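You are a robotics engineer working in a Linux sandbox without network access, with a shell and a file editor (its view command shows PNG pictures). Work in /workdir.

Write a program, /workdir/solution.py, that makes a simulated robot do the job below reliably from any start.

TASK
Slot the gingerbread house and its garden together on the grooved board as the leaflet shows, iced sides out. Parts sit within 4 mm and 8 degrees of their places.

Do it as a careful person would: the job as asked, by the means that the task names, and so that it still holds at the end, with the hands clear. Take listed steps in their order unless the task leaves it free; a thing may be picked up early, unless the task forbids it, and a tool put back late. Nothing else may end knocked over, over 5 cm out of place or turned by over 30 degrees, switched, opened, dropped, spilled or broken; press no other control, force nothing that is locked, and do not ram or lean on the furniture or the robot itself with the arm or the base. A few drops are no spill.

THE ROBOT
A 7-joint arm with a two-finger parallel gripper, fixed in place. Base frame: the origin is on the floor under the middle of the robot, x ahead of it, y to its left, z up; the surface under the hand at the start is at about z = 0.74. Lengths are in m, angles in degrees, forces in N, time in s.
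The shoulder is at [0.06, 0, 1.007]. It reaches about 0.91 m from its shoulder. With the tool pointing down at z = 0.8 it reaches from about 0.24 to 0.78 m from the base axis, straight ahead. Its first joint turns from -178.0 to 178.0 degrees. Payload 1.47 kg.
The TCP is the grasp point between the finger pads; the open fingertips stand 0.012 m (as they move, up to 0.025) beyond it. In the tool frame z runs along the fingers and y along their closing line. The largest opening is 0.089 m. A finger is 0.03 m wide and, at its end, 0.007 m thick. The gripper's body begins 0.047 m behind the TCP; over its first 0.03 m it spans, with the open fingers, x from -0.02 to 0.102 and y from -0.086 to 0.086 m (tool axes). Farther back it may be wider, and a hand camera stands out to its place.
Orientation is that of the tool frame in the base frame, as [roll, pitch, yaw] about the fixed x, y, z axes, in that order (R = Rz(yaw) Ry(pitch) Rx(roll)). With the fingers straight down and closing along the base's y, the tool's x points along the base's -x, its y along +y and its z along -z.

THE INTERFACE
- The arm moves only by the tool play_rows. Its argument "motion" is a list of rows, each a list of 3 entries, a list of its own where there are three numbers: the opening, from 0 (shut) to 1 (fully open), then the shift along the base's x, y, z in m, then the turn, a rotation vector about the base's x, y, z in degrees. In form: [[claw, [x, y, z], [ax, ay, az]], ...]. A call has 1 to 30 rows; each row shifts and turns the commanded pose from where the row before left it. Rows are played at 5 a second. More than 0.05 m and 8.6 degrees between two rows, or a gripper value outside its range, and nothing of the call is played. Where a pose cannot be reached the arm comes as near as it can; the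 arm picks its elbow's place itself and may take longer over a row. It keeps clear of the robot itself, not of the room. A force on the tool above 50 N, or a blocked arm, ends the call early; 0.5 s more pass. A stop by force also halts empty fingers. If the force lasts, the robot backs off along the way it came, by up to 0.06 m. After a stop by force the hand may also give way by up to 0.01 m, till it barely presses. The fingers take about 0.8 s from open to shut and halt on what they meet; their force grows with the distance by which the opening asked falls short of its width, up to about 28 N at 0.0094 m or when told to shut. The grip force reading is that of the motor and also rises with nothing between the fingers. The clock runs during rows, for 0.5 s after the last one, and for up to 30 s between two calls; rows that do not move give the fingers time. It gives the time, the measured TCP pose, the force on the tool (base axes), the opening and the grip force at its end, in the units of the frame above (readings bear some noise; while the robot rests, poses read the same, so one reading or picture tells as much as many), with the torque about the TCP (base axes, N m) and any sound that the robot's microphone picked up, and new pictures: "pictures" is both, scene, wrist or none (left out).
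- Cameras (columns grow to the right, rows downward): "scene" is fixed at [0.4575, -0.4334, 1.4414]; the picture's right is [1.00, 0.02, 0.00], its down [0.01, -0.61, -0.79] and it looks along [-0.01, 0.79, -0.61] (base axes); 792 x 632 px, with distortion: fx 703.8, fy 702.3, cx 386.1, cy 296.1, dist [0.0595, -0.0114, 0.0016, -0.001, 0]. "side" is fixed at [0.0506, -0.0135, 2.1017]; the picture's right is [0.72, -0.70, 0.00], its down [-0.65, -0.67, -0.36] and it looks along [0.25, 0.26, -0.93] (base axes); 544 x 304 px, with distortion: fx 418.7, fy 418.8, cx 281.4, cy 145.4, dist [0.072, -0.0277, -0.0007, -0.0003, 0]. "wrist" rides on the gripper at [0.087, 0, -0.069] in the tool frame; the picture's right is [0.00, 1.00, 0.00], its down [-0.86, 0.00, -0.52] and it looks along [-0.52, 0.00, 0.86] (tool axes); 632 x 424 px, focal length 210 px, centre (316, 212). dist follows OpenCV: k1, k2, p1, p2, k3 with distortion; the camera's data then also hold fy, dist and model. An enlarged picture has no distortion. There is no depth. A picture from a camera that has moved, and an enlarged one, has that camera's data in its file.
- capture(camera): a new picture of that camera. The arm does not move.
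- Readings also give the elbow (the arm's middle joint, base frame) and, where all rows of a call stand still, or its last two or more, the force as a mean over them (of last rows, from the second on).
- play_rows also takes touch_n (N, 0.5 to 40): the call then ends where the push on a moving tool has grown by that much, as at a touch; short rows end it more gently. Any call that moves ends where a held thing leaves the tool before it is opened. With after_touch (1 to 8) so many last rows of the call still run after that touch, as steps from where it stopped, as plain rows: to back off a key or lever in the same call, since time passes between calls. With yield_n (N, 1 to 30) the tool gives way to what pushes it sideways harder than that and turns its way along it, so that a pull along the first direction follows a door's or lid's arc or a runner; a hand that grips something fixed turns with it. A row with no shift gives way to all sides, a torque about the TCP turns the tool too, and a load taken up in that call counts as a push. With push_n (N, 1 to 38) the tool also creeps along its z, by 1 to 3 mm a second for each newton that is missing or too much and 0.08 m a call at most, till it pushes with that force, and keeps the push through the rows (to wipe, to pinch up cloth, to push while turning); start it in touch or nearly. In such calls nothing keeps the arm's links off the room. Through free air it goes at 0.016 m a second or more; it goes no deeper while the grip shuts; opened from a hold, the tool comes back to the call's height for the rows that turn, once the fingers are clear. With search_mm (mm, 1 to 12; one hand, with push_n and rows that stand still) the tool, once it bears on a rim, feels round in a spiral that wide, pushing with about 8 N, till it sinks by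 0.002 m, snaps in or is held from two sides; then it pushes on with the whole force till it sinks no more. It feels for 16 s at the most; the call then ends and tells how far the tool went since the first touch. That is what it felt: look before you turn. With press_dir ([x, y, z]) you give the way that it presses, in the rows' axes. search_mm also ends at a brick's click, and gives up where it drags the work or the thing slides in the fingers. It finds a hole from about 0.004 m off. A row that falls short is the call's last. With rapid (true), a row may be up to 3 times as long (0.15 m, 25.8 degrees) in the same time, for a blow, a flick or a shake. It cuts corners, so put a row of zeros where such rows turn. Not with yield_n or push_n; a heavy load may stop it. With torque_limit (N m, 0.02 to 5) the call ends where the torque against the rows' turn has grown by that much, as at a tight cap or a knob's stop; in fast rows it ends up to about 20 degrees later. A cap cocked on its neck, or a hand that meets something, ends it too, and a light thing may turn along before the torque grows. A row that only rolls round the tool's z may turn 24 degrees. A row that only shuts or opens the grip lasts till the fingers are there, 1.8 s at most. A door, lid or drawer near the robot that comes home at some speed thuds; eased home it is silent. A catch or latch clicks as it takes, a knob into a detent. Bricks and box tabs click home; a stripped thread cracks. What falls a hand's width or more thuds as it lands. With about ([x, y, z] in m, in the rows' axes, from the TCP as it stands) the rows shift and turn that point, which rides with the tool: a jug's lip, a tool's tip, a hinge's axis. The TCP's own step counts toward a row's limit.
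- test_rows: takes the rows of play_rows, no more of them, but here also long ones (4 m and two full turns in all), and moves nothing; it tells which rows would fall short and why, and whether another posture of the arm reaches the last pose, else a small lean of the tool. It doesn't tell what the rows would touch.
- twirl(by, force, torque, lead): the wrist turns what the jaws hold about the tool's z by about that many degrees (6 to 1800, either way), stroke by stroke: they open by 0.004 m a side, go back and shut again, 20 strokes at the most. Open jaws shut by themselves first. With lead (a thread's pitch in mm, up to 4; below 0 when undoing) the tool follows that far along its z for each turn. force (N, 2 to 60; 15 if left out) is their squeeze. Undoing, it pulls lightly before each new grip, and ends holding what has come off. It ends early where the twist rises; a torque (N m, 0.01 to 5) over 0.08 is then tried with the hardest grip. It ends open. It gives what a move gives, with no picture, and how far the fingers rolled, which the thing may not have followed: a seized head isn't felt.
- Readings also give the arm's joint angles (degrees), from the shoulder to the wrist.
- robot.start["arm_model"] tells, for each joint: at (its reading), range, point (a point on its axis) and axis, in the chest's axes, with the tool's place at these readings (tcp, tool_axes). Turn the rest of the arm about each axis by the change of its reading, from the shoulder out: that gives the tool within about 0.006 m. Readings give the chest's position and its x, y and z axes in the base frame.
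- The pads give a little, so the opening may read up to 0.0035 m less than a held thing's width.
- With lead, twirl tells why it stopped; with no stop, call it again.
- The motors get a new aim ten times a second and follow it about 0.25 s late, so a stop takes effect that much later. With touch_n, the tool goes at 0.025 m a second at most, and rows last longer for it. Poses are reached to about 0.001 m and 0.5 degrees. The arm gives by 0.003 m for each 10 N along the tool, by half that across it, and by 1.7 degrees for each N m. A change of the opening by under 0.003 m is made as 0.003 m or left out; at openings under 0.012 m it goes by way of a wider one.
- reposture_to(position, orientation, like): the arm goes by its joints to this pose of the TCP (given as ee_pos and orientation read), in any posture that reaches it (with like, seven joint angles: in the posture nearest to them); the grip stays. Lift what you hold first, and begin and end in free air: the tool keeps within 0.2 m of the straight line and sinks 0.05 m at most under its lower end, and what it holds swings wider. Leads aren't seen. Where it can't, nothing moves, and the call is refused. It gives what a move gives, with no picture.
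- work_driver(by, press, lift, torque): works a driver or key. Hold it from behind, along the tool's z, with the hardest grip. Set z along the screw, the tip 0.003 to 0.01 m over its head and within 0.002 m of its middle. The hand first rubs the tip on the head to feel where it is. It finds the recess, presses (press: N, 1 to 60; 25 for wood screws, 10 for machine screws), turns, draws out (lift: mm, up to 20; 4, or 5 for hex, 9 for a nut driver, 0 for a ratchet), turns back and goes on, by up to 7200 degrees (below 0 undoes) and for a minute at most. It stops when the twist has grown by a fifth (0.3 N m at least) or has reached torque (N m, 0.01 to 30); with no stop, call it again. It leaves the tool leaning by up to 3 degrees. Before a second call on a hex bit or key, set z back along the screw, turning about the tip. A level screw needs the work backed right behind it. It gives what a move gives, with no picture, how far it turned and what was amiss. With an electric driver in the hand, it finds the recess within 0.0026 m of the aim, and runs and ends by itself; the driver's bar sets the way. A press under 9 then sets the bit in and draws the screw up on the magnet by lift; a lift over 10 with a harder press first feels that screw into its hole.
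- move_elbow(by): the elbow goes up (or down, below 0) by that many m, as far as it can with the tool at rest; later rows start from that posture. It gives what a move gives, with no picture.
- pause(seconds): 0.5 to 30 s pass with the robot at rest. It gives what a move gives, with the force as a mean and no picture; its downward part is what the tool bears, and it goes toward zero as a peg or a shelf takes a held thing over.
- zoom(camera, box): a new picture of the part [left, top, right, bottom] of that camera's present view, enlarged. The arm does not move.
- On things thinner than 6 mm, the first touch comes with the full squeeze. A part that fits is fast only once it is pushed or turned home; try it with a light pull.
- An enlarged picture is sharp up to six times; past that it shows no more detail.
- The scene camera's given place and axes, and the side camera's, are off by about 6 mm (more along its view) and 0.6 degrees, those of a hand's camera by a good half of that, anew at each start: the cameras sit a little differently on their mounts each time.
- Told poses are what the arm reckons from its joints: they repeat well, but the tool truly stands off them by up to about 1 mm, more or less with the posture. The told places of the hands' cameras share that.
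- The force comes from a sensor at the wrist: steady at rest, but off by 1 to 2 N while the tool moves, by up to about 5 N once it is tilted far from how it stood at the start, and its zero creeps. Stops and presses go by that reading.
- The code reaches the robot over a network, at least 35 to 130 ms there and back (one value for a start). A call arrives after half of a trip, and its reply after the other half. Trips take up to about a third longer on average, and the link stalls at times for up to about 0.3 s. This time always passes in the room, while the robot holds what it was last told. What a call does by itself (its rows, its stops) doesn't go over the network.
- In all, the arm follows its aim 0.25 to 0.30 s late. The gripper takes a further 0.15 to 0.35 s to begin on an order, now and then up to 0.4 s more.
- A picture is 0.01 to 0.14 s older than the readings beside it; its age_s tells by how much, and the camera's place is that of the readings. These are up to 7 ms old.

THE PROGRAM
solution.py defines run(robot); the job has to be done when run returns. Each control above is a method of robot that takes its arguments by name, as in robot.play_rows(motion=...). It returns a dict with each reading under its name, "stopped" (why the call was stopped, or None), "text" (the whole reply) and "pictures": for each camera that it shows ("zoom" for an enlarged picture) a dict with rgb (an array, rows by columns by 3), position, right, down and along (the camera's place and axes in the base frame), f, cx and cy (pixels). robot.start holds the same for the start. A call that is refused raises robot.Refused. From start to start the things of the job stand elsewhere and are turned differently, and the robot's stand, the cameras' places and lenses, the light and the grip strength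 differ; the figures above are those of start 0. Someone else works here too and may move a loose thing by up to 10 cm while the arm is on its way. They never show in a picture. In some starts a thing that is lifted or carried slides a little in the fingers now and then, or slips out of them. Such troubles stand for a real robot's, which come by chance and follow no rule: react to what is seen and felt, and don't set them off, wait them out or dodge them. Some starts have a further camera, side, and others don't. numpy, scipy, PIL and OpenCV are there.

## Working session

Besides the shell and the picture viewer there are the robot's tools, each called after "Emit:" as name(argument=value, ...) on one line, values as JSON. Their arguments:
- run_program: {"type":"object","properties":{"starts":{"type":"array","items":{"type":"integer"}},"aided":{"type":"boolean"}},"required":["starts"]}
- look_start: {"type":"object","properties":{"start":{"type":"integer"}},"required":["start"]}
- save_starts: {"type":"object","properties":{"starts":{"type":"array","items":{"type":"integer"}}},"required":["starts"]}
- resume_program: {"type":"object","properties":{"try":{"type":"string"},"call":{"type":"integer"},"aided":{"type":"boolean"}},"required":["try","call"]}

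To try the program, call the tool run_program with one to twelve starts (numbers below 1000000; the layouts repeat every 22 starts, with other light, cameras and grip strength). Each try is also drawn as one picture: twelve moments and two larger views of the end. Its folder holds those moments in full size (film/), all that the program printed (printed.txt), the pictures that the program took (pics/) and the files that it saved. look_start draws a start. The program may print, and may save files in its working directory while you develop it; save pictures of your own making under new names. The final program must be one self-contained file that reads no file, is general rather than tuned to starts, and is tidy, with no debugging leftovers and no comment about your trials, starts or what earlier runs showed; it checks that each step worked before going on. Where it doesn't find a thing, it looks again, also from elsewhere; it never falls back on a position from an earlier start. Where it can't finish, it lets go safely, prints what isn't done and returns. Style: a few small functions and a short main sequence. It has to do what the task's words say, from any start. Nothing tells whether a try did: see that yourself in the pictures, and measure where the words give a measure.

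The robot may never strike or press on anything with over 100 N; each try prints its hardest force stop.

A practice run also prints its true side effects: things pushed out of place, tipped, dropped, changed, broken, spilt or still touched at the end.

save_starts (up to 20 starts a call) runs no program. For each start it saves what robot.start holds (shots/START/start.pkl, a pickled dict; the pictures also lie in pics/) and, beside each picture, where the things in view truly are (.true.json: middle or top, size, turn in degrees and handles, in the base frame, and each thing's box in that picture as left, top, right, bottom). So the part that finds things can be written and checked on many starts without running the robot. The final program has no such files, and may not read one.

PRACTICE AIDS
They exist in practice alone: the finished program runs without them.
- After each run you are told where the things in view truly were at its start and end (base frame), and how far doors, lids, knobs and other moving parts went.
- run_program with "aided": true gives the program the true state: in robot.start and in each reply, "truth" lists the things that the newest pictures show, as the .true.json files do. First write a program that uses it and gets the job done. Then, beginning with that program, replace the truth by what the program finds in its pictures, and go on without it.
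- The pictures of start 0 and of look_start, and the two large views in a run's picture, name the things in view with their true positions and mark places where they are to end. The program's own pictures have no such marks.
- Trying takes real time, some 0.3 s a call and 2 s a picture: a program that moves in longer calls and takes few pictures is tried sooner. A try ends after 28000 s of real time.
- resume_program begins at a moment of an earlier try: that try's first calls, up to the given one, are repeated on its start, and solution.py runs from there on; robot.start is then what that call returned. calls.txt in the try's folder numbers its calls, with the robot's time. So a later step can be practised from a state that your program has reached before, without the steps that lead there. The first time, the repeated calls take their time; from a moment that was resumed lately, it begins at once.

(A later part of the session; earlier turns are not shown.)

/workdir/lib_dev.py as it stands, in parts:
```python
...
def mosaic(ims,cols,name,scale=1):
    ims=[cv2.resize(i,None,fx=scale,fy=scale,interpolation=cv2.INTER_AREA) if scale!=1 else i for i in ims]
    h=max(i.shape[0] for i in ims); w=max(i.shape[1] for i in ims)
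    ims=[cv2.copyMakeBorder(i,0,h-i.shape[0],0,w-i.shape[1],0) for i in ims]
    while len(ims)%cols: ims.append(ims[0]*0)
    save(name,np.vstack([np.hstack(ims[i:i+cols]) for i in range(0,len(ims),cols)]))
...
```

```bash
cd /workdir && cat src/e_plan.py src/f_job.py
```

```text
# ---------------------------------------------------------------- grips, and where they can lead

Grip = collections.namedtuple('Grip', 'cost tool width opening edgewise')       # tool: its pose in the part's frame
Spot = collections.namedtuple('Spot', 'parent local depth')                     # depth: how far a part goes in there
GROOVE = 12                             # the depth of a spot between rails
HOOKED = 10                             # and of one in the gables' hooks
STAND = 14                              # a roof's lean when it is stood in the hooks
PINCHES = {                             # across which axis, its width and middle there, where the pads may begin
    'gable': (0, 75.6, 0, [89.5]), 'wall': (2, 78, 39, [-60, -35, -10, 20, 45]),
    'roof': (2, 85, 42.5, [-60, -35, -10, 20, 45]), 'short tree': (0, 52, 0, [26]), 'tall tree': (0, 52, 0, [26]),
    'fence': (0, 64, 0, [17]), 'dog': (0, 60, 2, [37])}


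def roof_pose(side, lean):
    """A roof in the board's frame with its foot in the hooks of one side, leaning inward."""
    up_slope = THICK * math.sin(math.radians(45 - lean)) / math.sqrt(2)
    corner = pose(0, up_slope - HOOK[0], HOOK[1] + up_slope)
    return HOUSE @ pose(rz=90 * side) @ corner @ pose(rx=-lean) @ pose(y=-THICK / 2)


STEPS = (('window gable', HOUSE @ pose(y=42, rz=180), GROOVE),        # part, its place, how deep it goes in
         ('door gable', HOUSE @ pose(y=-42), GROOVE),
         ('wall', HOUSE @ pose(x=-42, rz=-90), 100),
         ('wall', HOUSE @ pose(x=42, rz=90), 100),
         ('roof', roof_pose(-1, 45), HOOKED),
         ('roof', roof_pose(1, 45), HOOKED),
         ('chimney', HOUSE @ pose(y=25, z=131.4), 10),
         ('short tree', pose(98, 45), GROOVE),
         ('tall tree', pose(98, 45, rz=90), 67),
         ('fence', pose(-105, -80), GROOVE),
         ('fence', pose(15, -80), GROOVE),
         ('dog', pose(100, -50), GROOVE))


def alike(part):
    """The turns that leave a part looking as it did."""
    if part.kind == 'roof':
        return [np.eye(4), pose(z=85, ry=180)]
    return [np.eye(4)] + [pose(rz=180)] * (part.kind not in (*ONE_SIDED, 'dog'))


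def leant(matrix, lean):
    """A pose leant toward -y within the play of a groove."""
    return matrix @ pose(z=6.5, rx=lean) @ pose(z=-6.5 + abs(lean) / 16)


def face_grips(kind):
    """Grips on a part's faces, from all round its rim."""
    for heading, tilt in itertools.product((0, 90) if kind == 'chimney' else (0,), range(-180, 180, 10)):
        solid = moved(pose(rz=-heading), make_part(kind, np.eye(4)).solids['brown'][0])
        outline = solid[0, :, ::2] if heading == 0 else [(-12, 0), (12, 0), (12, 42), (-12, 42)]
        width = np.ptp(solid[..., 1])
        face = np.insert(inside(outline, 2), 1, 0, 1)
        axes = pose(ry=tilt) @ DOWN
        x, _, z = moved(inv(axes), face).T
        slides = np.arange(0, 45, 2)[:, None] * (axes[2] if abs(tilt) <= 50 else (0, 0, -1, 0))
        for shift in range(-140, 141, 5 if abs(tilt) <= 50 else 10):
            under = np.abs(x - slides[:, :1] - shift) < 16
            for overlap in (18, 20, 23, 26, 30, 36, 43, 50) * under[0].any().item():
                tip = z[under[0]].min() + overlap
                held = under & (z - slides[:, 2:3] < tip)
                reserve = 2 * (held.sum(1) > 30).sum()                 # how far the part may slide and still be held
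                if held[0].sum() > 70:
                    lever = (face[held[0]].mean(0) - face.mean(0)) @ pose(ry=round(tilt / 101) * 90)[:3, 0]
                    cost = (lever / 15) ** 2 + (200 / held[0].sum()) ** 2 + (45 / reserve) ** 2
                    yield Grip(cost, pose(rz=heading) @ axes @ pose(shift, 0, tip - TIP), width, width + 20, False)


def edge_grips(kind):
    """Grips on two edges of a part that lies flat, with the fingertips as deep as its lower face."""
    axis, width, middle, places = PINCHES[kind]
    pad = np.array([(x, 0, tip_at(width) - z) for x in range(-15, 16) for z in range(20)])
    for side, pitch, place in itertools.product((1, -1), range(-60, 61, 5), places):
        frame = shifted(np.eye(4), np.eye(3)[axis] * middle)
        frame[:3, 0], frame[:3, 2] = np.eye(3)[2 - axis], (0, side, 0)
        frame[:3, 1] = np.cross(frame[:3, 2], frame[:3, 0])
        x, _, z = moved(pose(ry=pitch), pad).T
        tool = frame @ pose(place - x[z > z.max() - THICK].min(), 0, THICK / 2 - z.max(), ry=pitch)
        yield Grip(40 + axis * (place / 30) ** 2 / 2, tool, width, min(width + 12, OPEN), True)


@functools.cache
def grips(kind):
    found = [*face_grips(kind), *(edge_grips(kind) if kind in PINCHES else ())]
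    return found + [grip._replace(tool=grip.tool @ pose(rz=180)) for grip in found]


def awkwardness(tools):
    stretch, roll = posture(raised(tools, 12))
    tilt = np.degrees(np.arccos(-tools[..., 2, 2].clip(-1, 1)))
    strains = (tilt / 28, (stretch - 600) / 20, (170 + 2 * tilt - stretch) / 20, (np.abs(roll) - 130) / 15)
    possible = (tilt < 66) & (125 + 1.4 * tilt < stretch) & (stretch < STRETCH) & (np.abs(roll) < 160)
    return np.where(possible, sum(strain.clip(0) ** 2 for strain in strains), np.inf)


def crowding(tool, opening, cloud):
    gap = clearance(tool, opening, cloud)
    return math.inf if gap < 3 else max(0, 10 - gap) ** 2 / 8


def pose_of(spot):
    return spot.local if spot.parent is None else spot.parent.pose @ spot.local


def left_at(part, spot):
    return flattened(part, spot.local) if spot.parent is None else pose_of(spot)


def moves(table, part, at, spots):
    """Yields the ways to bring a part from a pose to one of the spots, best first: grip, tool pose there, spot."""
    leans = (0, 8, -8) if at[2, 2] > 0.98 and part.kind != 'chimney' else (0,)
    picks = [(grip._replace(cost=grip.cost + abs(lean) / 2, opening=grip.opening + abs(lean) * grip.tool[2, 3] / 29), frame)
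             for lean in leans for frame in [leant(at, lean)] for grip in grips(part.kind)
             if frame[2, :3] @ grip.tool[:3, 2] < -0.4 and not (grip.edgewise and abs(frame[2, 1]) < 0.75)]
    tools = np.array([grip.tool for grip, _ in picks]).reshape(-1, 4, 4)
    starts = np.array([frame for _, frame in picks]).reshape(-1, 4, 4) @ tools
    ends = np.array([pose_of(spot) for spot in spots]).reshape(-1, 1, 4, 4) @ tools
    costs = [grip.cost for grip, _ in picks] + awkwardness(starts) + awkwardness(ends)
    costs[np.outer([spot.depth > GROOVE for spot in spots], [grip.edgewise for grip, _ in picks]) > 0] = math.inf
    around = functools.cache(lambda j: table.cloud(pose_of(spots[j]), part))
    here = table.cloud(at, part)
    with_part = np.vstack([here, moved(at, part.cloud)])

    @functools.cache
    def at_start(i):
        grip = picks[i][0]
        if any(max(apart(grip.tool, other.tool)) < 9 for other in part.missed):
            return math.inf
        if grip.edgewise:
            return crowding(raised(starts[i], 5), grip.opening, here)
        return crowding(raised(starts[i], 2), grip.opening, with_part) + crowding(starts[i], grip.width, here) / 4

    queue = sorted((costs[j, i], False, j, i) for j, i in np.argwhere(costs < math.inf))
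    while queue:
        cost, checked, j, i = heapq.heappop(queue)
        grip = picks[i][0]
        if checked:
            yield grip, starts[i], spots[j]
            continue
        for height, spread in ((5 * grip.edgewise, 0), (5 * grip.edgewise, 12), (35, 12)):
            if cost < math.inf:
                cost += crowding(raised(ends[j, i], height), min(grip.opening, grip.width + spread), around(j))
        if cost < math.inf:
            cost += at_start(i)
        if cost < math.inf:
            heapq.heappush(queue, (cost, True, j, i))


def entries(table, part, place, depth):
    """The spots at which a part may be set down to end at its place."""
    if part.kind == 'roof':
        place = roof_pose(np.sign(place[0, 3] - HOUSE[0, 3]), STAND)
    if part.kind == 'fence':
        place = leant(place, 4)                 # away from the eaves
    return [Spot(table.board, place @ turn, depth) for turn in alike(part)]


def stands(table, part, turns):
    """Spots in free grooves, for a part that is turned in its plane by one of these angles."""
    spots = []
    for thing, turn in itertools.product(table.holders(), turns):
        others = cKDTree(table.cloud(thing.pose, part, thing))
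        corners = moved(pose(ry=turn), part.solids['brown'][0][0])
        foot = corners[corners[:, 2] < corners[:, 2].min() + 5]
        standing = pose(-foot[:, 0].mean(), 0, -foot[:, 2].min(), ry=turn)
        for (groove, room), heading, lean in itertools.product(thing.grooves, (0, 180), (-5, 5)):
            spot = Spot(thing, leant(groove @ pose(rz=heading), lean) @ standing, GROOVE)
            if np.ptp(foot[:, 0]) < 2 * room and others.query(moved(pose_of(spot), part.cloud[::3]))[0].min() > 10:
                spots.append(spot)
    return spots


def beds(table, part, leans, turn=0):
    """Spots on the bare table, for a part that is turned so in its plane and leans by one of these angles."""
    size = norm(part.cloud - part.middle, axis=1).max()
    things = cKDTree(table.cloud(table.board.pose, part, radius=900)[:, :2])
    places = level_grid(SHOULDER, 750, 20)[..., :2].reshape(-1, 2).astype(float)
    room = np.minimum(things.query(places)[0], [cv2.pointPolygonTest(table.corners, p, True) - 15 for p in places]) - size
    worth = np.where(room > 0, np.minimum(room, 60) - np.abs(norm(places - SHOULDER[:2], axis=1) - 530) / 4, -np.inf)
    chosen = []
    while len(chosen) < 10 and worth.max() > -60:
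        chosen.append(places[worth.argmax()])
        worth[norm(places - chosen[-1], axis=1) < 70] = -np.inf
    spots = []
    for place, lean, heading in itertools.product(chosen, leans, range(0, 360, 30)):
        lying = pose(rx=lean, rz=heading) @ pose(ry=turn) @ pose(*-part.middle)
        spots.append(Spot(None, shifted(lying, (*place, TABLE_Z - moved(lying, part.cloud)[:, 2].min())), 0))
    return spots


def stages(table, part, place, depth):
    """Yields groups of spots, from the part's place back to those that only bring it a step nearer."""
    yield entries(table, part, place, depth)
    yield beds(table, part, [0]) if part.kind == 'chimney' else stands(table, part, [0] + [180] * (part.kind == 'roof'))
    if part.kind in ('wall', 'roof'):
        yield stands(table, part, (90, -90))
    yield beds(table, part, (90, -90))
    if part.kind != 'chimney':                  # one that stands on its side is leant over and let lie down
        yield beds(table, part, (30, -30), math.degrees(math.atan2(-part.pose[2, 0], part.pose[2, 2])))


def intruders(part, at, cloud):
    """How many of the points lie well within a part at a pose."""
    points = moved(inv(at), cloud)
    points = points[(np.abs(points - part.middle) < (80, part.cloud[:, 1].max() - 1, 70)).all(1)]
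    return sum(cv2.pointPolygonTest(np.float32(OUTLINES[part.kind]), point, True) > 2 for point in points[:, ::2].tolist())


def is_free(table, part, way, *left_out):
    """Whether a part can pass through these poses without running into anything."""
    cloud = table.cloud(part.pose, part, *left_out)
    return max(intruders(part, at, cloud) for at in way) <= intruders(part, part.pose, cloud) + 1


def plan(table, part, place, depth):
    """The best move to the part's place, or else to a spot from which it can be gripped better; None if it has none."""
    if not is_free(table, part, line(part.pose, raised(part.pose, 150), 4), *table.holders()):
        return None
    nearer = []
    for spots in stages(table, part, place, depth):
        tried = []
        for grip, start, spot in itertools.islice(moves(table, part, part.pose, spots), 300):
            if sum(spot is other for other in tried) >= (1 if nearer else 6):
                continue
            tried.append(spot)
            if (not nearer or any(next(moves(table, part, left_at(part, spot), group), None) for group in nearer)) \
                    and table.arm.can_go(start, pose_of(spot) @ grip.tool):
                return grip, start, spot
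        nearer.append(spots)
    return None


def room(table, part, at):
    """The gap, up to 12, that the hand can keep when it grips a part that lies at a pose."""
    cloud = table.cloud(at, part)
    tools = at @ np.array([grip.tool for grip in grips(part.kind)])
    costs = awkwardness(tools) + [grip.cost + 99 * (part.kind in PINCHES and not grip.edgewise) for grip in grips(part.kind)]
    return max([min(12, clearance(raised(tools[i], 5), grips(part.kind)[i].opening, cloud, TABLE_Z - 10)) - costs[i] / 4
                for i in np.argsort(costs)[:48:3]])


def drags(table, part):
    """The poses to which a lying part can be slid in a straight line, those with the most room first."""
    things = cKDTree(table.cloud(part.pose, part, radius=500)[:, :2])
    margin = lambda at: cv2.pointPolygonTest(table.corners, moved(at, part.middle)[:2].tolist(), True)
    found = []
    for heading in range(0, 360, 10):
        at = part.pose
        for distance in range(20, 250, 20):
            before, at = at, shifted(at, pose(rz=heading)[:3, 0] * 20)
            if things.query(moved(at, part.cloud[::3])[:, :2])[0].min() > 5:
                at = flattened(part, at)
            if margin(at) < min(80, margin(before)) or not is_free(table, part, line(before, at, 4)):
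                break
            found.append((distance / 50 - room(table, part, at), at))
    return [at for _, at in sorted(found, key=lambda option: option[0])]


def plan_drag(table, part):
    """Where shut fingertips can press on a lying part to slide it out into the open, and the pose it will then have."""
    face = part.middle + (0, math.copysign(part.cloud[:, 1].max(), part.pose[2, 1]), 0)
    axes = np.array([pose(rz=bearing) @ pose(ry=tilt) @ pose(rz=roll - bearing) @ DOWN @ pose(z=-TIP)
                     for tilt in (0, 20, 40) for bearing in range(0, 360, 45 if tilt else 360) for roll in range(0, 360, 30)])
    cloud = table.cloud(part.pose, part, radius=500)
    for end in drags(table, part)[:10]:
        first, last = (shifted(axes, moved(at, face) + (0, 0, 8)) for at in (part.pose, end))
        costs = awkwardness(first) + awkwardness(last)
        for i in np.argsort(costs)[:np.isfinite(costs).sum()]:
            way = [raised(first[i], 40), first[i], *line(first[i], last[i], 25)]
            if all(clearance(tool, 10, cloud) > 5 for tool in way):
                return first[i], end
    raise Trouble(f'there is no way to get at the {part.name}')


# ---------------------------------------------------------------- taking and placing

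SLIDE = 26                              # how far a part may have slid down between the fingers


def approach(table, part, place, depth):
    """Brings the open hand over a part. Gives the grip, the tool's pose for it and the spot that it suits, or None."""
    arm = table.arm
    for _ in range(4):
        arm.untwist()
        move = plan(table, part, place, depth)
        if move is None:
            return None
        grip, start, spot = move
        seen_at, arm.opening = part.pose, min(grip.opening, OPEN)
        arm.travel(shifted(start, 55 * upward(start)), table.top() + 55)
        if table.track(part) and max(apart(seen_at, part.pose)) < 6:
            return grip, part.pose @ inv(seen_at) @ start, spot
    raise Mishap('it could not be measured')


def upward(tool):
    """The direction that is most nearly up and square to the fingers' closing line."""
    up = np.cross(tool[:3, 1], np.cross((0, 0, 1), tool[:3, 1]))
    return up / norm(up)


def take(arm, part, grip, start):
    """Grips the part and lifts it out of its groove."""
    up = upward(start)
    if reach_for(arm, grip, start, up):
        arm.set_jaws(max(0, grip.width - (4 if part.kind == 'chimney' else 9)))    # no harder, since gingerbread dents
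        if arm.gripping and arm.width < grip.width + 2:
            slack = inv(arm.hand.pose) @ start
            part.parent, part.local = arm.hand, shifted(inv(grip.tool), slack[:3, 3] * (1, 0, 1))
            part.missed, arm.load = [], True
            return arm.move(shifted(arm.aim, 14 * up), step=4)
        arm.set_jaws(grip.opening)
    part.missed.append(grip)
    arm.glide(shifted(start, 55 * up))
    raise Mishap('it could not be gripped')


def reach_for(arm, grip, start, up):
    """Brings the open fingers round a part. Tells whether nothing was in their way."""
    if not grip.edgewise:
        return arm.glide(start, step=5, touch_n=4)
    growth = start[:3, 2] * (tip_at(grip.width) - tip_at(arm.width))            # the fingers lengthen as they shut
    arm.glide(shifted(start, 11 * up + growth), step=5)
    arm.glide(shifted(start, -2.5 * up + growth), step=0.7, touch_n=3, settle=0)
    short = (arm.hand.pose - start)[:3, 3] @ up - growth @ up
    arm.move(shifted(arm.hand.pose, 0.8 * up - growth))
    return short < 3


def carry(table, part, grip, spot):
    """Brings the held part over a spot, no higher than the things on the way ask for, and measures it there."""
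    arm = table.arm
    for _ in range(4):
        seen_at = pose_of(spot)
        above = raised(seen_at @ inv(part.local), spot.depth + 30)
        pivot = moved(part.local, part.middle * grip.edgewise)
        cloud = table.cloud(above, part, radius=900)
        things = cKDTree(cloud)
        for height in np.arange(max(arm.aim[2, 3], above[2, 3]), 1100, 15):
            way = crossing(arm.aim, above, height, pivot)
            points = np.vstack([moved(tool @ part.local, part.cloud[::4]) for tool in way])
            if (points[:, 2].min() > TABLE_Z + 30 and things.query(points, distance_upper_bound=22)[0].min() > 22
                    and all(clearance(tool, arm.width, cloud) > 20 for tool in way)):
                break
        arm.travel(above, height, pivot)
        if grip.edgewise:                       # a part may swing between pads that hold only its edges
            tool = arm.hand.pose
            met = fit([arm.look()], table.things, {arm.hand: (2, 0, 2, 0, 5, 0)}, (14, 7, 3))[part]
            held, arm.hand.local = part.pose, tool
            if met > 0.5:
                part.hand_over(arm.hand, held)
        if spot.parent is None or table.track(spot.parent) and max(apart(seen_at, pose_of(spot))) < 6:
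            return
    raise Mishap('its place could not be measured')


def seat(arm, part, grip, spot):
    """Lowers the part by touch, trying again a little aside where it catches. Tells whether it went in."""
    home = pose_of(spot)
    goal, pivot = home @ inv(part.local), part.local[:3, 3]
    short = lambda: arm.hand.pose[2, 3] - goal[2, 3]
    asides = [(0, 0), (-2.5, 0), (2.5, 0), (0, 1.5), (0, -1.5), (0, 0)]
    slide, force = SLIDE, 4
    if grip.edgewise:                           # such a hold is less exact, and bears less
        asides[1:1], slide, force = [(0, y) for y in (3, -3, 6, -6)], 6, 2.5
    arm.glide(raised(goal, spot.depth + 25), pivot, step=4, settle=0)
    highest = 0
    for aside in asides:
        target = shifted(goal, home[:3, :2] @ aside * (1, 1, 0))
        arm.move(raised(target, arm.aim[2, 3] - goal[2, 3]), settle=0, touch_n=force)
        arm.glide(raised(target, -3), pivot, step=force / 2, touch_n=force, settle=0)
        if 1.5 < short() < slide and spot.depth >= GROOVE and not grip.edgewise:
            arm.press([arm.aim] * 12, 6, yield_n=1.5)                           # the chamfers guide it in
        highest = max(highest, short())
        if short() < slide and (short() < max(2.5, highest - 4) or spot.depth != GROOVE):
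            break
        arm.move(raised(arm.hand.pose, 2.5), step=3)
    return short() < slide


def lay_roof(arm, roof, home):
    """Lets a roof that stands in the hooks lean on the inner finger, and draws that finger to the ridge."""
    arm.set_jaws(22)
    arm.move(raised(arm.aim, max(0, TIP - 22 - moved(roof.local, roof.cloud)[:, 2].min())), step=4)
    tips = moved(arm.aim, [(x, y, TIP) for x in (-16, 16) for y in (-11, 11)])
    tips = moved(inv(home @ pose(y=THICK / 2, rx=45)), tips)
    inner = tips[tips[:, 1] > tips[:, 1].mean()]
    tip = inner[inner[:, 2].argmin()]
    arm.move(shifted(arm.aim, (home @ pose(rx=45))[:3, 1:3] @ (np.array([55, 60]) - tip[1:])), step=3)


def in_place(table, part, place):
    home = table.board.pose @ place
    return part in table.things and part.parent is not table.arm.hand and any(
        norm(moved(home, part.middle) - moved(part.pose, part.middle)) < 3.5 and apart(home @ turn, part.pose)[1] < 6
        for turn in alike(part))


def drag(table, part):
    """Slides a part that lies where it cannot be gripped out into the open, under the fingertips."""
    arm = table.arm
    if moved(part.pose, part.middle)[2] > TABLE_Z + 50 or abs(part.pose[2, 1]) < 0.5 and part.kind != 'chimney':
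        part.missed = []
        raise Mishap('there was no way to take it')
    start, end = plan_drag(table, part)
    arm.opening = 10
    arm.travel(raised(start, 30), table.top() + 55)
    if not arm.glide(raised(start, -18), step=2, touch_n=3, settle=0):
        way = line(arm.aim, shifted(arm.aim, (moved(end, part.middle) - moved(part.pose, part.middle)) * (1.1, 1.1, 0)), 3)
        arm.press(way, 4)
        part.hand_over(None, end)
    arm.glide(raised(arm.aim, 55))
    part.missed = []
    table.locate(part)


def shift_part(table, part, place, depth):
    """Moves the part to its place, or a step nearer to that, and looks whether it stays there."""
    arm = table.arm
    move = approach(table, part, place, depth)
    if move is None:
        return drag(table, part)
    grip, start, spot = move
    origin = Spot(part.parent, part.local, max(GROOVE, depth * (part.parent is table.board)))
    take(arm, part, grip, start)
    for spot in spot, origin:                   # a part that does not go in is put back
        carry(table, part, grip, spot)
        if seat(arm, part, grip, spot):
            break
    rest, arm.load = left_at(part, spot), False
    part.hand_over(arm.hand, pose_of(spot))
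    if part.kind == 'roof' and spot.depth == HOOKED:
        rest = table.board.pose @ place
        lay_roof(arm, part, rest)
    else:
        arm.set_jaws(min(grip.opening, grip.width + 12))
    part.hand_over(spot.parent, rest)
    arm.glide(raised(arm.aim, 55), step=5)
    if not table.confirm(part):
        recover(table, part, place)


def recover(table, part, place):
    """Finds a part that has gone astray, and the parts that it has knocked on its way."""
    path = [moved(part.pose, part.middle)]
    views = table.locate(part, table.board.pose @ place)
    path.append(moved(part.pose, part.middle))
    near = [other for other in table.parts(part) if norm((path - other.pose[:3, 3])[:, :2], axis=1).min() < 200]
    table.review(near, views)


def let_go(table):
    """Sets down by touch whatever is still held, and lifts the open hand clear."""
    arm = table.arm
    if arm.load:
        arm.load = False
        arm.glide(raised(arm.aim, TABLE_Z - arm.aim[2, 3]), step=5, touch_n=4)
        arm.set_jaws(arm.width + 14)
    for thing in table.family(arm.hand)[1:]:
        thing.hand_over(None, thing.pose)
    arm.glide(raised(arm.aim, 60))
    arm.opening = 30


def build(table, jobs):
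    """Works on the first part that is not at its place, until a last look shows them all there."""
    tries = collections.Counter()
    while True:
        todo = [job for job in jobs if not in_place(table, *job[:2])]
        if not todo:
            table.review([part for part, _, _ in jobs], table.look_round(table.board.pose[:3, 3], None, 160))
            if all(in_place(table, *job[:2]) for job in jobs):
                return
            continue
        part, place, depth = todo[0]
        tries[part] += 1
        if tries[part] > 14:
            raise Trouble(f'the {part.name} would not stay at its place')
        try:
            shift_part(table, part, place, depth)
        except Mishap as mishap:
            print(f'Looking for the {part.name}: {mishap}.')
            let_go(table)
            recover(table, part, place)
        if in_place(table, part, place):
            part.hand_over(table.board, table.board.pose @ place)


def allot(table):
    """Gives each step its part, the nearer of two that are alike first."""
    spare = sorted(table.things, key=lambda thing: to_polar(thing.pose)[1])
    return [(spare.pop([thing.name for thing in spare].index(name)), place, depth) for name, place, depth in STEPS]


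def run(robot):
    table, jobs = Table(Arm(robot)), []
    try:
        table.survey()
        jobs = allot(table)
        build(table, jobs)
    except (Trouble, Mishap, robot.Refused) as trouble:
        left = [part.name for part, place, _ in jobs if not in_place(table, part, place)] if jobs else ['all parts']
        print(f'Stopped: {trouble}. Not in place: {", ".join(left)}.')
        let_go(table)
```

```bash
cd /workdir && cat dev.py hook.py hook_more.py mk.sh ed.py lg.py t_survey.py show.py ov.py; ls; ls runs 2>/dev/null | tail -20
```

```text
import sys,time,pickle,glob
exec(''.join(open(f).read() for f in sorted(glob.glob('/workdir/src/*.py'))))
from lib_dev import mosaic,save
def tp(t): return pose(t['centre'][0]*1e3,t['centre'][1]*1e3,0,rz=t['yaw'])
def yaw(P): return math.degrees(math.atan2(P[1,0],P[0,0]))
def err(P,Q,sym=360):
    y=(yaw(P)-yaw(Q)+sym/2)%sym-sym/2
    return '%5.1f %5.1f'%(norm(P[:2,3]-Q[:2,3]),y)
class Fake:
    def __init__(s,start): s.start=start
def survey_data(s):
    d=pickle.load(open(f'/workdir/runs/008_start{s}/log.pkl','rb'))
    arm=Arm(Fake(d['start'])); V={}
    V['start']=[arm.view(c,d['start']['pictures'][c]) for c in arm.cameras]
    tr={}
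    for e in d['log']:
        arm.hand.local=e['tool']; arm.width=e['width']
        V.setdefault(e['tag'],[]).append(arm.view(e['cam'],e['pic']))
        for t in e['truth'] or []: tr[(t['name'],tuple(t['centre']))]=t
    return arm,V,list(tr.values())
def overlay(view,things,scale=1):
    im=cv2.resize(view.rgb.astype(np.uint8),None,fx=scale,fy=scale,interpolation=cv2.INTER_CUBIC)
    im[cv2.resize(view.covered(),None,fx=scale,fy=scale,interpolation=cv2.INTER_NEAREST)>0,2]=160
    for thing,colour,points,pixels,normals in outlines(view,things):
        for p in pixels: cv2.circle(im,tuple(np.round(((p+0.5)*scale-0.5)*16).astype(int)),12,(255,255,0) if colour=='brown' else (255,0,255),-1,cv2.LINE_AA,4)
    return im
class Run:
        s.path=path if path.startswith('/') else '/workdir/runs/'+path
        d=pickle.load(open(s.path+'/looks.pkl','rb')); s.looks=d['looks']; s.calls=d['calls']; s.start=d['start']
        import lib_dev
        s.start['pictures']={c:lib_dev.pic(f'{s.path}/pics/000_{c}.png') for c in ('wrist','scene')}
    def index(s,n): return [i for i,l in enumerate(s.looks) if l['n']==n][0]
    def table(s,n):
        L=s.looks[s.index(n)]; arm=Arm(Fake(s.start)); t=Table(arm)
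        arm.hand.local=arm.aim=L['hand']; arm.width=L['width']
        for k,v in L['cams'].items(): arm.cameras[k].local=v
        racks=list(RACKS)
        for name,par,local in L['things']:
            x=t.board if name=='board' else make_rack(*racks.pop(0))[0] if name=='rack' else make_leaflet() if name=='leaflet' else make_part(name,local)
            x.local=local; t.things.append(x)
        al=t.things+[arm.hand]
        for x,(name,par,local) in zip(t.things,L['things']): x.parent=None if par is None else al[par]
        for x,k in zip(t.things,L.get('slack',[])): x.slack=k
        if 'room' in L: t.corners,t.walls=L['room']
        return t,(t.things[L['part']] if L['part'] is not None else None)
    def view(s,t,n):
        L=s.looks[s.index(n)]; p=dict(L['meta']); f=sorted(glob.glob(f'{s.path}/pics/*.png'),key=lambda f:int(f.split('/')[-1].split('_')[0]))[-len(s.looks):][s.index(n)]
        p['rgb']=cv2.imread(f)[:,:,::-1].copy(); t.arm.hand.local=L['hand']; t.arm.width=L['width']
        return t.arm.view(L['cam'],p)
    def list(s):
        return [(l['n'],l['cam'][0],l['stage'],l['things'][l['part']][0] if l['part'] is not None else None) for l in s.looks]
def mid(part):
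    c=np.vstack([s.reshape(-1,3) for g in part.solids.values() for s in g]); return (c.min(0)+c.max(0))/2
def true_err(part,truth):
    P=part.pose; m=moved(P,mid(part)); c=[t for t in truth or [] if t['name'].endswith(part.name)]
    if not c: return np.full(3,np.nan)
    t=min(c,key=lambda t:norm(np.array(t['centre'])*1e3-m))
    return P[:3,:3].T@(np.array(t['centre'])*1e3-m)
def six(P): return np.round(np.r_[P[:3,3],turn_between(np.eye(4),P)],1)
np.set_printoptions(suppress=True,linewidth=200)
def misses(view,things,part,scale=1):
    im=cv2.resize(view.rgb.astype(np.uint8),None,fx=scale,fy=scale,interpolation=cv2.INTER_CUBIC); a=b=0
    tol=max(1.5,view.focal[0]/norm((part.pose-view.pose)[:3,3]))
    for thing,colour,points,pixels,normals in outlines(view,things):
        if thing is part:
            sh,seen=find_edges(view,colour,pixels,normals,3)
            for p,s,k in zip(pixels,sh,seen): cv2.circle(im,tuple(np.round(((p+0.5)*scale-0.5)*16).astype(int)),20,(0,255,0) if k and abs(s)<tol else (255,255,0) if k else (255,0,255),-1,cv2.LINE_AA,4); a+=k and abs(s)<tol; b+=1
    cv2.putText(im,'%d/%d'%(a,b),(5,25),0,0.8,(255,255,255),2)
    return im


# ==== dev hook
import pickle as _pickle
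_LOG=open('dev.log','w'); _LOOKS=[]; _T={}; _CALLS=[]
def say(*a):
    print(*a,file=_LOG,flush=True)
def _r(v,n=1): return '['+' '.join('%.*f'%(n,x) for x in np.ravel(v))+']'
def _six(P): return _r(np.r_[P[:3,3],turn_between(np.eye(4),P)])
class _Proxy:
    def __init__(s,r): s.r=r; s.start=r.start; s.Refused=r.Refused; s.n=0; s.truth=r.start.get('truth') or []
    def __getattr__(s,name):
        f=getattr(s.r,name)
        def g(**k):
            rep=f(**k); s.n+=1; s.last=rep
            _CALLS.append((s.n,name,k,{a:b for a,b in rep.items() if a not in('pictures','truth')}))
            if rep.get('truth') and rep.get('pictures'): s.truth=rep['truth']
            if name=='play_rows':
                t=rep['text']
                odd=[l for l in t.splitlines() if any(w in l for w in ('sound','fell short','left','heard'))]
                if odd or (rep['stopped'] and 'as much as was asked' not in rep['stopped']): say('   !',s.n,str(rep['stopped'])[:90],[o[:60] for o in odd if 'stopped' not in o],'t',rep['time_s'])
            for cam,p in (rep.get('pictures') or {}).items():
                t=_T.get('table')
                if t:
                    al=t.things+[t.arm.hand]
                    _LOOKS.append(dict(n=s.n,cam=k.get('camera'),key=cam,meta={a:b for a,b in p.items() if a!='rgb'},hand=t.arm.hand.pose,width=t.arm.width,stage=_T.get('stage'),part=t.things.index(_T['part']) if _T.get('part') in t.things else None,
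                        cams={a:b.local for a,b in t.arm.cameras.items()},things=[(x.name,al.index(x.parent) if x.parent in al else None,x.local) for x in t.things],slack=[x.slack for x in t.things],room=(t.corners,t.walls),truth=rep.get('truth')))
            return rep
        return g
def _mid(part):
    c=np.vstack([s.reshape(-1,3) for g in part.solids.values() for s in g]); return (c.min(0)+c.max(0))/2
def _true(part,P=None):
    P=part.pose if P is None else P
    m=moved(P,_mid(part)); c=[t for t in _T['robot'].truth if t['name'].endswith(part.name)]
    if not c: return 'no truth'
    t=min(c,key=lambda t:norm(np.array(t['centre'])*1e3-m))
    y=math.degrees(math.atan2(P[1,0],P[0,0]))
    return 'true-est %s yaw %.0f tilt %s'%(_r(P[:3,:3].T@(np.array(t['centre'])*1e3-m)),(t['yaw']-y+180)%360-180,t['tilt'])
def _wrap(name,before=None,after=None,owner=None):
    f=getattr(owner,name) if owner else globals()[name]
    def g(*a,**k):
        if before: before(*a,**k)
        r=f(*a,**k)
        if after: after(r,*a,**k)
        return r
    setattr(owner,name,g) if owner else globals().__setitem__(name,g)
def _stage(n):
    def b(*a,**k): _T['stage']=n
    return b
def _n(): return _T['robot'].n
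def _tilt(T): return round(math.degrees(math.acos(-T[2,2].clip(-1,1))))
_wrap('survey',lambda t:_T.__setitem__('table',t),lambda r,t:say('survey n=%d board'%_n(),_six(t.board.pose)),Table)
_wrap('recognise',None,lambda r,t,root,*a: say('  recognise',root.name,r,_r(root.pose[:3,3])) if not r or _T.get('stage') else None,Table)
def _build_b(t,part,place,depth):
    _T['stage']='take'
    if _T.get('part') is not part: _T['part']=part; _T['k']=[s[1] is place for s in STEPS].index(True); say('== %s n=%d'%(part.name,_n()))
def _placed_a(r,t,part,place,*a): say('  in place',in_place(t,part,place),_six(inv(t.board.pose@place@pose(*part.middle))@part.pose@pose(*part.middle)))
_wrap('shift_part',_build_b,_placed_a)
_wrap('plan_drag',None,lambda r,t,part: say('  drag tilt',_tilt(r[0]),_r((r[1]-part.pose)[:3,3],0)))
_wrap('review',lambda t,parts,v:(say('  review n=%d'%_n(),len(parts)),_T.__setitem__('stage','review')),None,Table)
_wrap('plan',None,lambda r,t,part,*a: say('  no plan') if r is None else say('  plan %s%d > %s %d depth %d'%('E' if r[0].edgewise else 'F',_tilt(r[1]),r[2].parent and r[2].parent.name,_tilt(pose_of(r[2])@r[0].tool),r[2].depth)))
_wrap('take',_stage('take'),lambda r,arm,part,grip,*a: say('  held n=%d w %.1f/%.1f'%(_n(),arm.width,grip.width)))
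_wrap('reach_for',None,lambda r,arm,grip,start,up: say('  reach n=%d'%_n(),r,_r((inv(start)@arm.hand.pose)[:3,3])) if grip.edgewise or not r else None)
def _measure_a(r,t,thing,*a): say('  measure n=%d'%_n(),thing.name,'%.2f'%r,_true(thing) if not thing.grooves else _true(_T['part']))
_wrap('measure',None,_measure_a,Table)
_wrap('locate',lambda *a:_T.__setitem__('stage','locate'),None,Table)
_wrap('identify',None,lambda r,t,part,k,pl,g: say('  identify n=%d'%_n(),part.name,r,'%.2f'%_T['share'],_r(pl,0),_r(part.pose[:3,3],0),'normal',_r(part.pose[:3,1],2),_true(part)),Table)
_wrap('iced_behind',None,lambda r,*a: say('  iced %.3f'%r))
_wrap('reposture',lambda a:say('  REPOSTURE',_r(a.joints,0)),lambda r,a:say('  >',_r(a.joints,0)),Arm)
_wrap('explain',None,lambda r,*a:_T.__setitem__('share',r[0]),Table)
_wrap('carry',_stage('carry'))
def _seat_b(arm,part,grip,spot): _T['stage']='seat'; _T['home']=pose_of(spot)
_wrap('seat',_seat_b,lambda *a:_T.__setitem__('stage','placed'))
def _glide_a(r,arm,*a,**k):
    if k.get('touch_n') and _T.get('stage')=='seat':
        say('  touch' if not r else '  no touch','n=%d'%_n(),_six(inv(_T['home'])@_T['part'].pose))
_wrap('glide',None,_glide_a,Arm)
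_wrap('press',None,lambda r,arm,*a,**k: say('  pressed',_six(inv(_T['home'])@_T['part'].pose)) if _T['stage']=='seat' else None,Arm)
_travel=Arm.travel
def _travel_drop(arm,goal,height,pivot=(0,0,TIP)):
    if _T.get('stage')=='carry' and _DROPS.get(_T['k']):
        f=_DROPS.pop(_T['k']); way=arm.route(arm.aim,goal,height,pivot)
        way=[p for a,b in zip([arm.aim]+way,way) for p in line(a,b,45)]; i=max(1,int(f*len(way)))
        arm.through(way[:i],settle=0); w=arm.opening; arm.load=None; arm.opening=arm.width+10
        arm.through(way[i:i+4],settle=0); arm.set_jaws(w); say('  LET FALL at',_r(arm.hand.pose[:3,3],0))
        raise Mishap('let fall')
    return _travel(arm,goal,height,pivot)
Arm.travel=_travel_drop
_run=run
def run(robot):
    _T['robot']=p=_Proxy(robot)
    global _DROPS
    if isinstance(_DROPS,tuple):
        g=np.random.default_rng(int(abs(sum(robot.start['ee_pos']))*1e5+_DROPS[0]*1000)); _DROPS={k:round(g.uniform(.15,.9),2) for k in range(*_DROPS[1:]) if g.random()<_DROPS[0]}; say('drops',_DROPS)
    try: _run(p)
    finally:
        _pickle.dump(dict(looks=_LOOKS,calls=_CALLS,start={k:v for k,v in robot.start.items() if k!='pictures'}),open('looks.pkl','wb'))
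cat src/*.py hook.py hook_more.py > solution.py; echo "_DROPS=${1:-dict()}" >> solution.py
def sub(f,a,b):
    s=open(f).read(); assert s.count(a)==1,(f,a,s.count(a)); open(f,'w').write(s.replace(a,b))
def between(f,a,b,new):
    s=open(f).read(); i=s.index(a); j=s.index(b,i) if b else len(s); open(f,'w').write(s[:i]+new+s[j:])
A,B,C,D,E,F=['src/'+x for x in ('a_model.py','b_vision.py','c_arm.py','d_table.py','e_plan.py','f_job.py')]
"""short digest of a run's dev.log: only the parts where something was unusual"""
import sys,re,glob
for d in sorted(sum([glob.glob('/workdir/runs/%s*'%a) for a in sys.argv[1:]],[])):
    blocks=open(d+'/dev.log').read().split('== ')[1:]; print(d.split('/')[-1],len(blocks),'parts'); offs=[]
    for b in blocks:
        L=[l for l in b.splitlines() if not ('REPOSTURE' in l or l.startswith('  > ') or 'left the tool' in l and 'row 3' in l and b.startswith('chimney'))]; b='\n'.join(L)
        low=[float(m) for m in re.findall(r'measure n=\d+ [a-z ]+ (0\.\d+)',b)]
        plain=b.count('plan ')==1 and b.count('touch')==1 and 'place True' in b and 'identify' not in b and '!' not in b and min(low,default=0)>0.48 and low[-1]>0.72
        if plain: offs.append('%.0f(%.2f)'%(max(map(abs,map(float,re.search(r'place True \[(\S+) (\S+) (\S+)',b).groups()))),low[-1]))
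        else:
            b=b.replace('true-est ','').replace('measure ','m ').replace(' n=',' #').replace('\n  ',' | ').replace('.0 ',' ').replace('identify','\n  id').replace('| plan','\n  plan')
            b=re.sub(r'(m #\d+) [a-z ]+? (0\.\d+)',r'\1 \2',b)
            b=re.sub(r'(\| (touch #\d+|pressed) \[[^]]*\] ){5,}',lambda m:'| touch x%d last %s'%(m[0].count('touch'),m[1][2:]),b)
            b=re.sub(r'\| (m #\d+ 0\.[6-9]\d) \[-?[01](\.\d)? -?[01](\.\d)? -?[01](\.\d)?\] yaw -?(0|1|179|180) tilt \d+ ','',b)
            b=re.sub(r'stopped in row \d+: the held thing left the tool[^[]*','LEFT ',b); b=re.sub(r' t \d+\.?\d* ',' ',b); b=re.sub(r'(place True) \[.*?\]',r'\1',b)
            print('==',b[:3000])
    print('   plain offsets',*offs)
from dev import *
def surveyed(s):
    arm,V,tr=survey_data(s)
    q=V['survey']+V['scene']+V['cal']
    arm.travel=lambda *a:None; arm.look=lambda c='wrist':q.pop(0); arm.untwist=lambda:None; arm.can_go=lambda *a:True
    t=Table(arm); t.survey(); return t,tr
if __name__=='__main__':
  ims=[]
  for s in map(int,sys.argv[1:]):
    t0=time.time(); t,tr=surveyed(s)
    g=lambda n:[tp(t) for t in tr if n in t['name']]
    n={x.name:x for x in t.things}
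    print(s,*[k[:4]+err(n[k].pose@pose(y=96.5*(k=='leaflet')),g(k)[0],180 if k=='chimney' else 360) for k in ('board','window gable','door gable','leaflet','chimney')],np.round(norm(np.diff(t.corners[:3],axis=0),axis=1)),round(math.degrees(math.atan2(*(t.corners[1]-t.corners[0])))%90,1),len(t.walls),'%.1fs'%(time.time()-t0),flush=True)
    pickle.dump(([(x.name,x.local) for x in t.things],t.corners,t.walls),open(f'/tmp/table{s}.pkl','wb'))
    im=np.zeros((300,260,3),np.uint8); P=lambda p:(int((p[0]+300)/6),int((1100-p[1])/6))
    for x in t.things:
        for p in moved(x.pose,x.cloud[::5]): cv2.circle(im,P(p),0,(220,200,160))
    for p in t.walls: cv2.circle(im,P(p),1,(255,0,0))
    cv2.circle(im,P((60,0)),8,(255,255,255)); ims.append(im)
  mosaic(ims,6,'v')
from dev import *
def show(r,a,b):
    for n,name,k,rep in r.calls:
        if a<=n<=b:
            m=k.get('motion')
            print(n,name,len(m) if m else '',m[0][0] if m else '',{x:y for x,y in k.items() if x!='motion'},np.round(np.array(rep.get('ee_pos',[0]))*1e3,1),rep.get('orientation'),'w',rep.get('width'),'gf',rep.get('grasp_force'),'F',rep.get('wrist_force'),str(rep.get('stopped'))[:50],rep.get('joint angles'))
if __name__=='__main__':
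    r=Run(sys.argv[1]); show(r,int(sys.argv[2]),int(sys.argv[3]))
from dev import *
r=Run(sys.argv[1]); ns=list(map(int,sys.argv[2:])); ims=[]
for n in ns:
    t,part=r.table(n); ims.append(overlay(r.view(t,n),t.things))
mosaic(ims,2,'v')
arm0.py
cal3_told.pkl
cal3_tool.pkl
dev.log
dev.py
ed.py
exp.py
fit_board.py
fit_parts.py
fitdev.py
hook.py
hook_more.py
lg.py
lib_dev.py
main.py
mk.sh
ov.py
pics
rect_parts.py
runs
shots
show.py
solution.py
src
src_v1
start0
t_f.py
t_id.py
t_loc.py
t_plan.py
t_rev.py
t_search.py
t_survey.py
t_v.py
t_v2.py
x_seat.py
031_start0
031_start1
031_start10
031_start2
031_start4
031_start5
031_start6
031_start8
032_start0
032_start2
032_start4
032_start5
032_start6
032_start8
033_start22
033_start24
033_start25
033_start29
033_start30
033_start32
```

```bash
cd /workdir && cat lib_dev.py | head -40; ls shots | sort -n | tr '\n' ' '; cat > t_wb.py <<'EOF'
from dev import *
import lib_dev,os
S=sorted(int(x) for x in os.listdir('shots'))
for cam in ('wrist','scene'):
    ims=[]
    for s in S:
        im=cv2.imread(f'shots/{s}/pics/000_{cam}.png')[:,:,::-1]
        im=cv2.resize(im,(200,140),interpolation=cv2.INTER_AREA).copy(); cv2.putText(im,str(s),(3,14),0,0.5,(255,255,0),1); ims.append(im)
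    mosaic(ims,8,'wb_'+cam)
EOF
python3 t_wb.py
```

```text
import pickle, json, numpy as np, cv2
def load(s):
    return pickle.load(open(f'/workdir/shots/{s}/start.pkl','rb'))
def truth(s):
    out={}
    import glob
    L=[]
    for f in glob.glob(f'/workdir/shots/{s}/pics/*.true.json'):
        for t in json.load(open(f))['things']:
            key=(t['name'],tuple(t['centre']))
            out[key]=t
    return list(out.values())
def pic(path):
    d=json.load(open(path.replace('.png','.json')))
    d={k:(np.array(v) if isinstance(v,list) else v) for k,v in d.items()}
    d['rgb']=cv2.imread(path)[:,:,::-1].copy()
    return d
def proj(c,P):
    P=np.asarray(P,float)
    Q=P-c['position']
    x=Q@c['right'];y=Q@c['down'];z=Q@c['along']
    x=x/z;y=y/z
    if 'dist' in c:
        k1,k2,p1,p2,k3=c['dist']
        r2=x*x+y*y
        f=1+k1*r2+k2*r2*r2+k3*r2**3
        x,y=x*f+2*p1*x*y+p2*(r2+2*x*x), y*f+p1*(r2+2*y*y)+2*p2*x*y
    return np.stack([c['f']*x+c['cx'],c.get('fy',c['f'])*y+c['cy']],-1)
def save(name,im):
    cv2.imwrite('/workdir/pics/'+name+'.png',im[:,:,::-1] if im.ndim==3 else im)
def mosaic(ims,cols,name,scale=1):
    ims=[cv2.resize(i,None,fx=scale,fy=scale,interpolation=cv2.INTER_AREA) if scale!=1 else i for i in ims]
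    h=max(i.shape[0] for i in ims); w=max(i.shape[1] for i in ims)
    ims=[cv2.copyMakeBorder(i,0,h-i.shape[0],0,w-i.shape[1],0) for i in ims]
    while len(ims)%cols: ims.append(ims[0]*0)
    save(name,np.vstack([np.hstack(ims[i:i+cols]) for i in range(0,len(ims),cols)]))
def rectify(c,O,ex,ey,xr,yr,ppm,grid=10,flipy=True):
    """xr,yr in mm; ppm px per mm"""
    xs=np.arange(xr[0],xr[1],1/ppm); ys=np.arange(yr[1],yr[0],-1/ppm)
    X,Y=np.meshgrid(xs,ys)
0 1 2 3 4 5 6 7 8 9 10 22 23 24 25 26 27 28 29 30 31 32 44 45 46 47 48 49 50 51 52 53 54 66 67 68 69 70 71 72 73 74 75 76 88 89 90 91 92 93 94 
```

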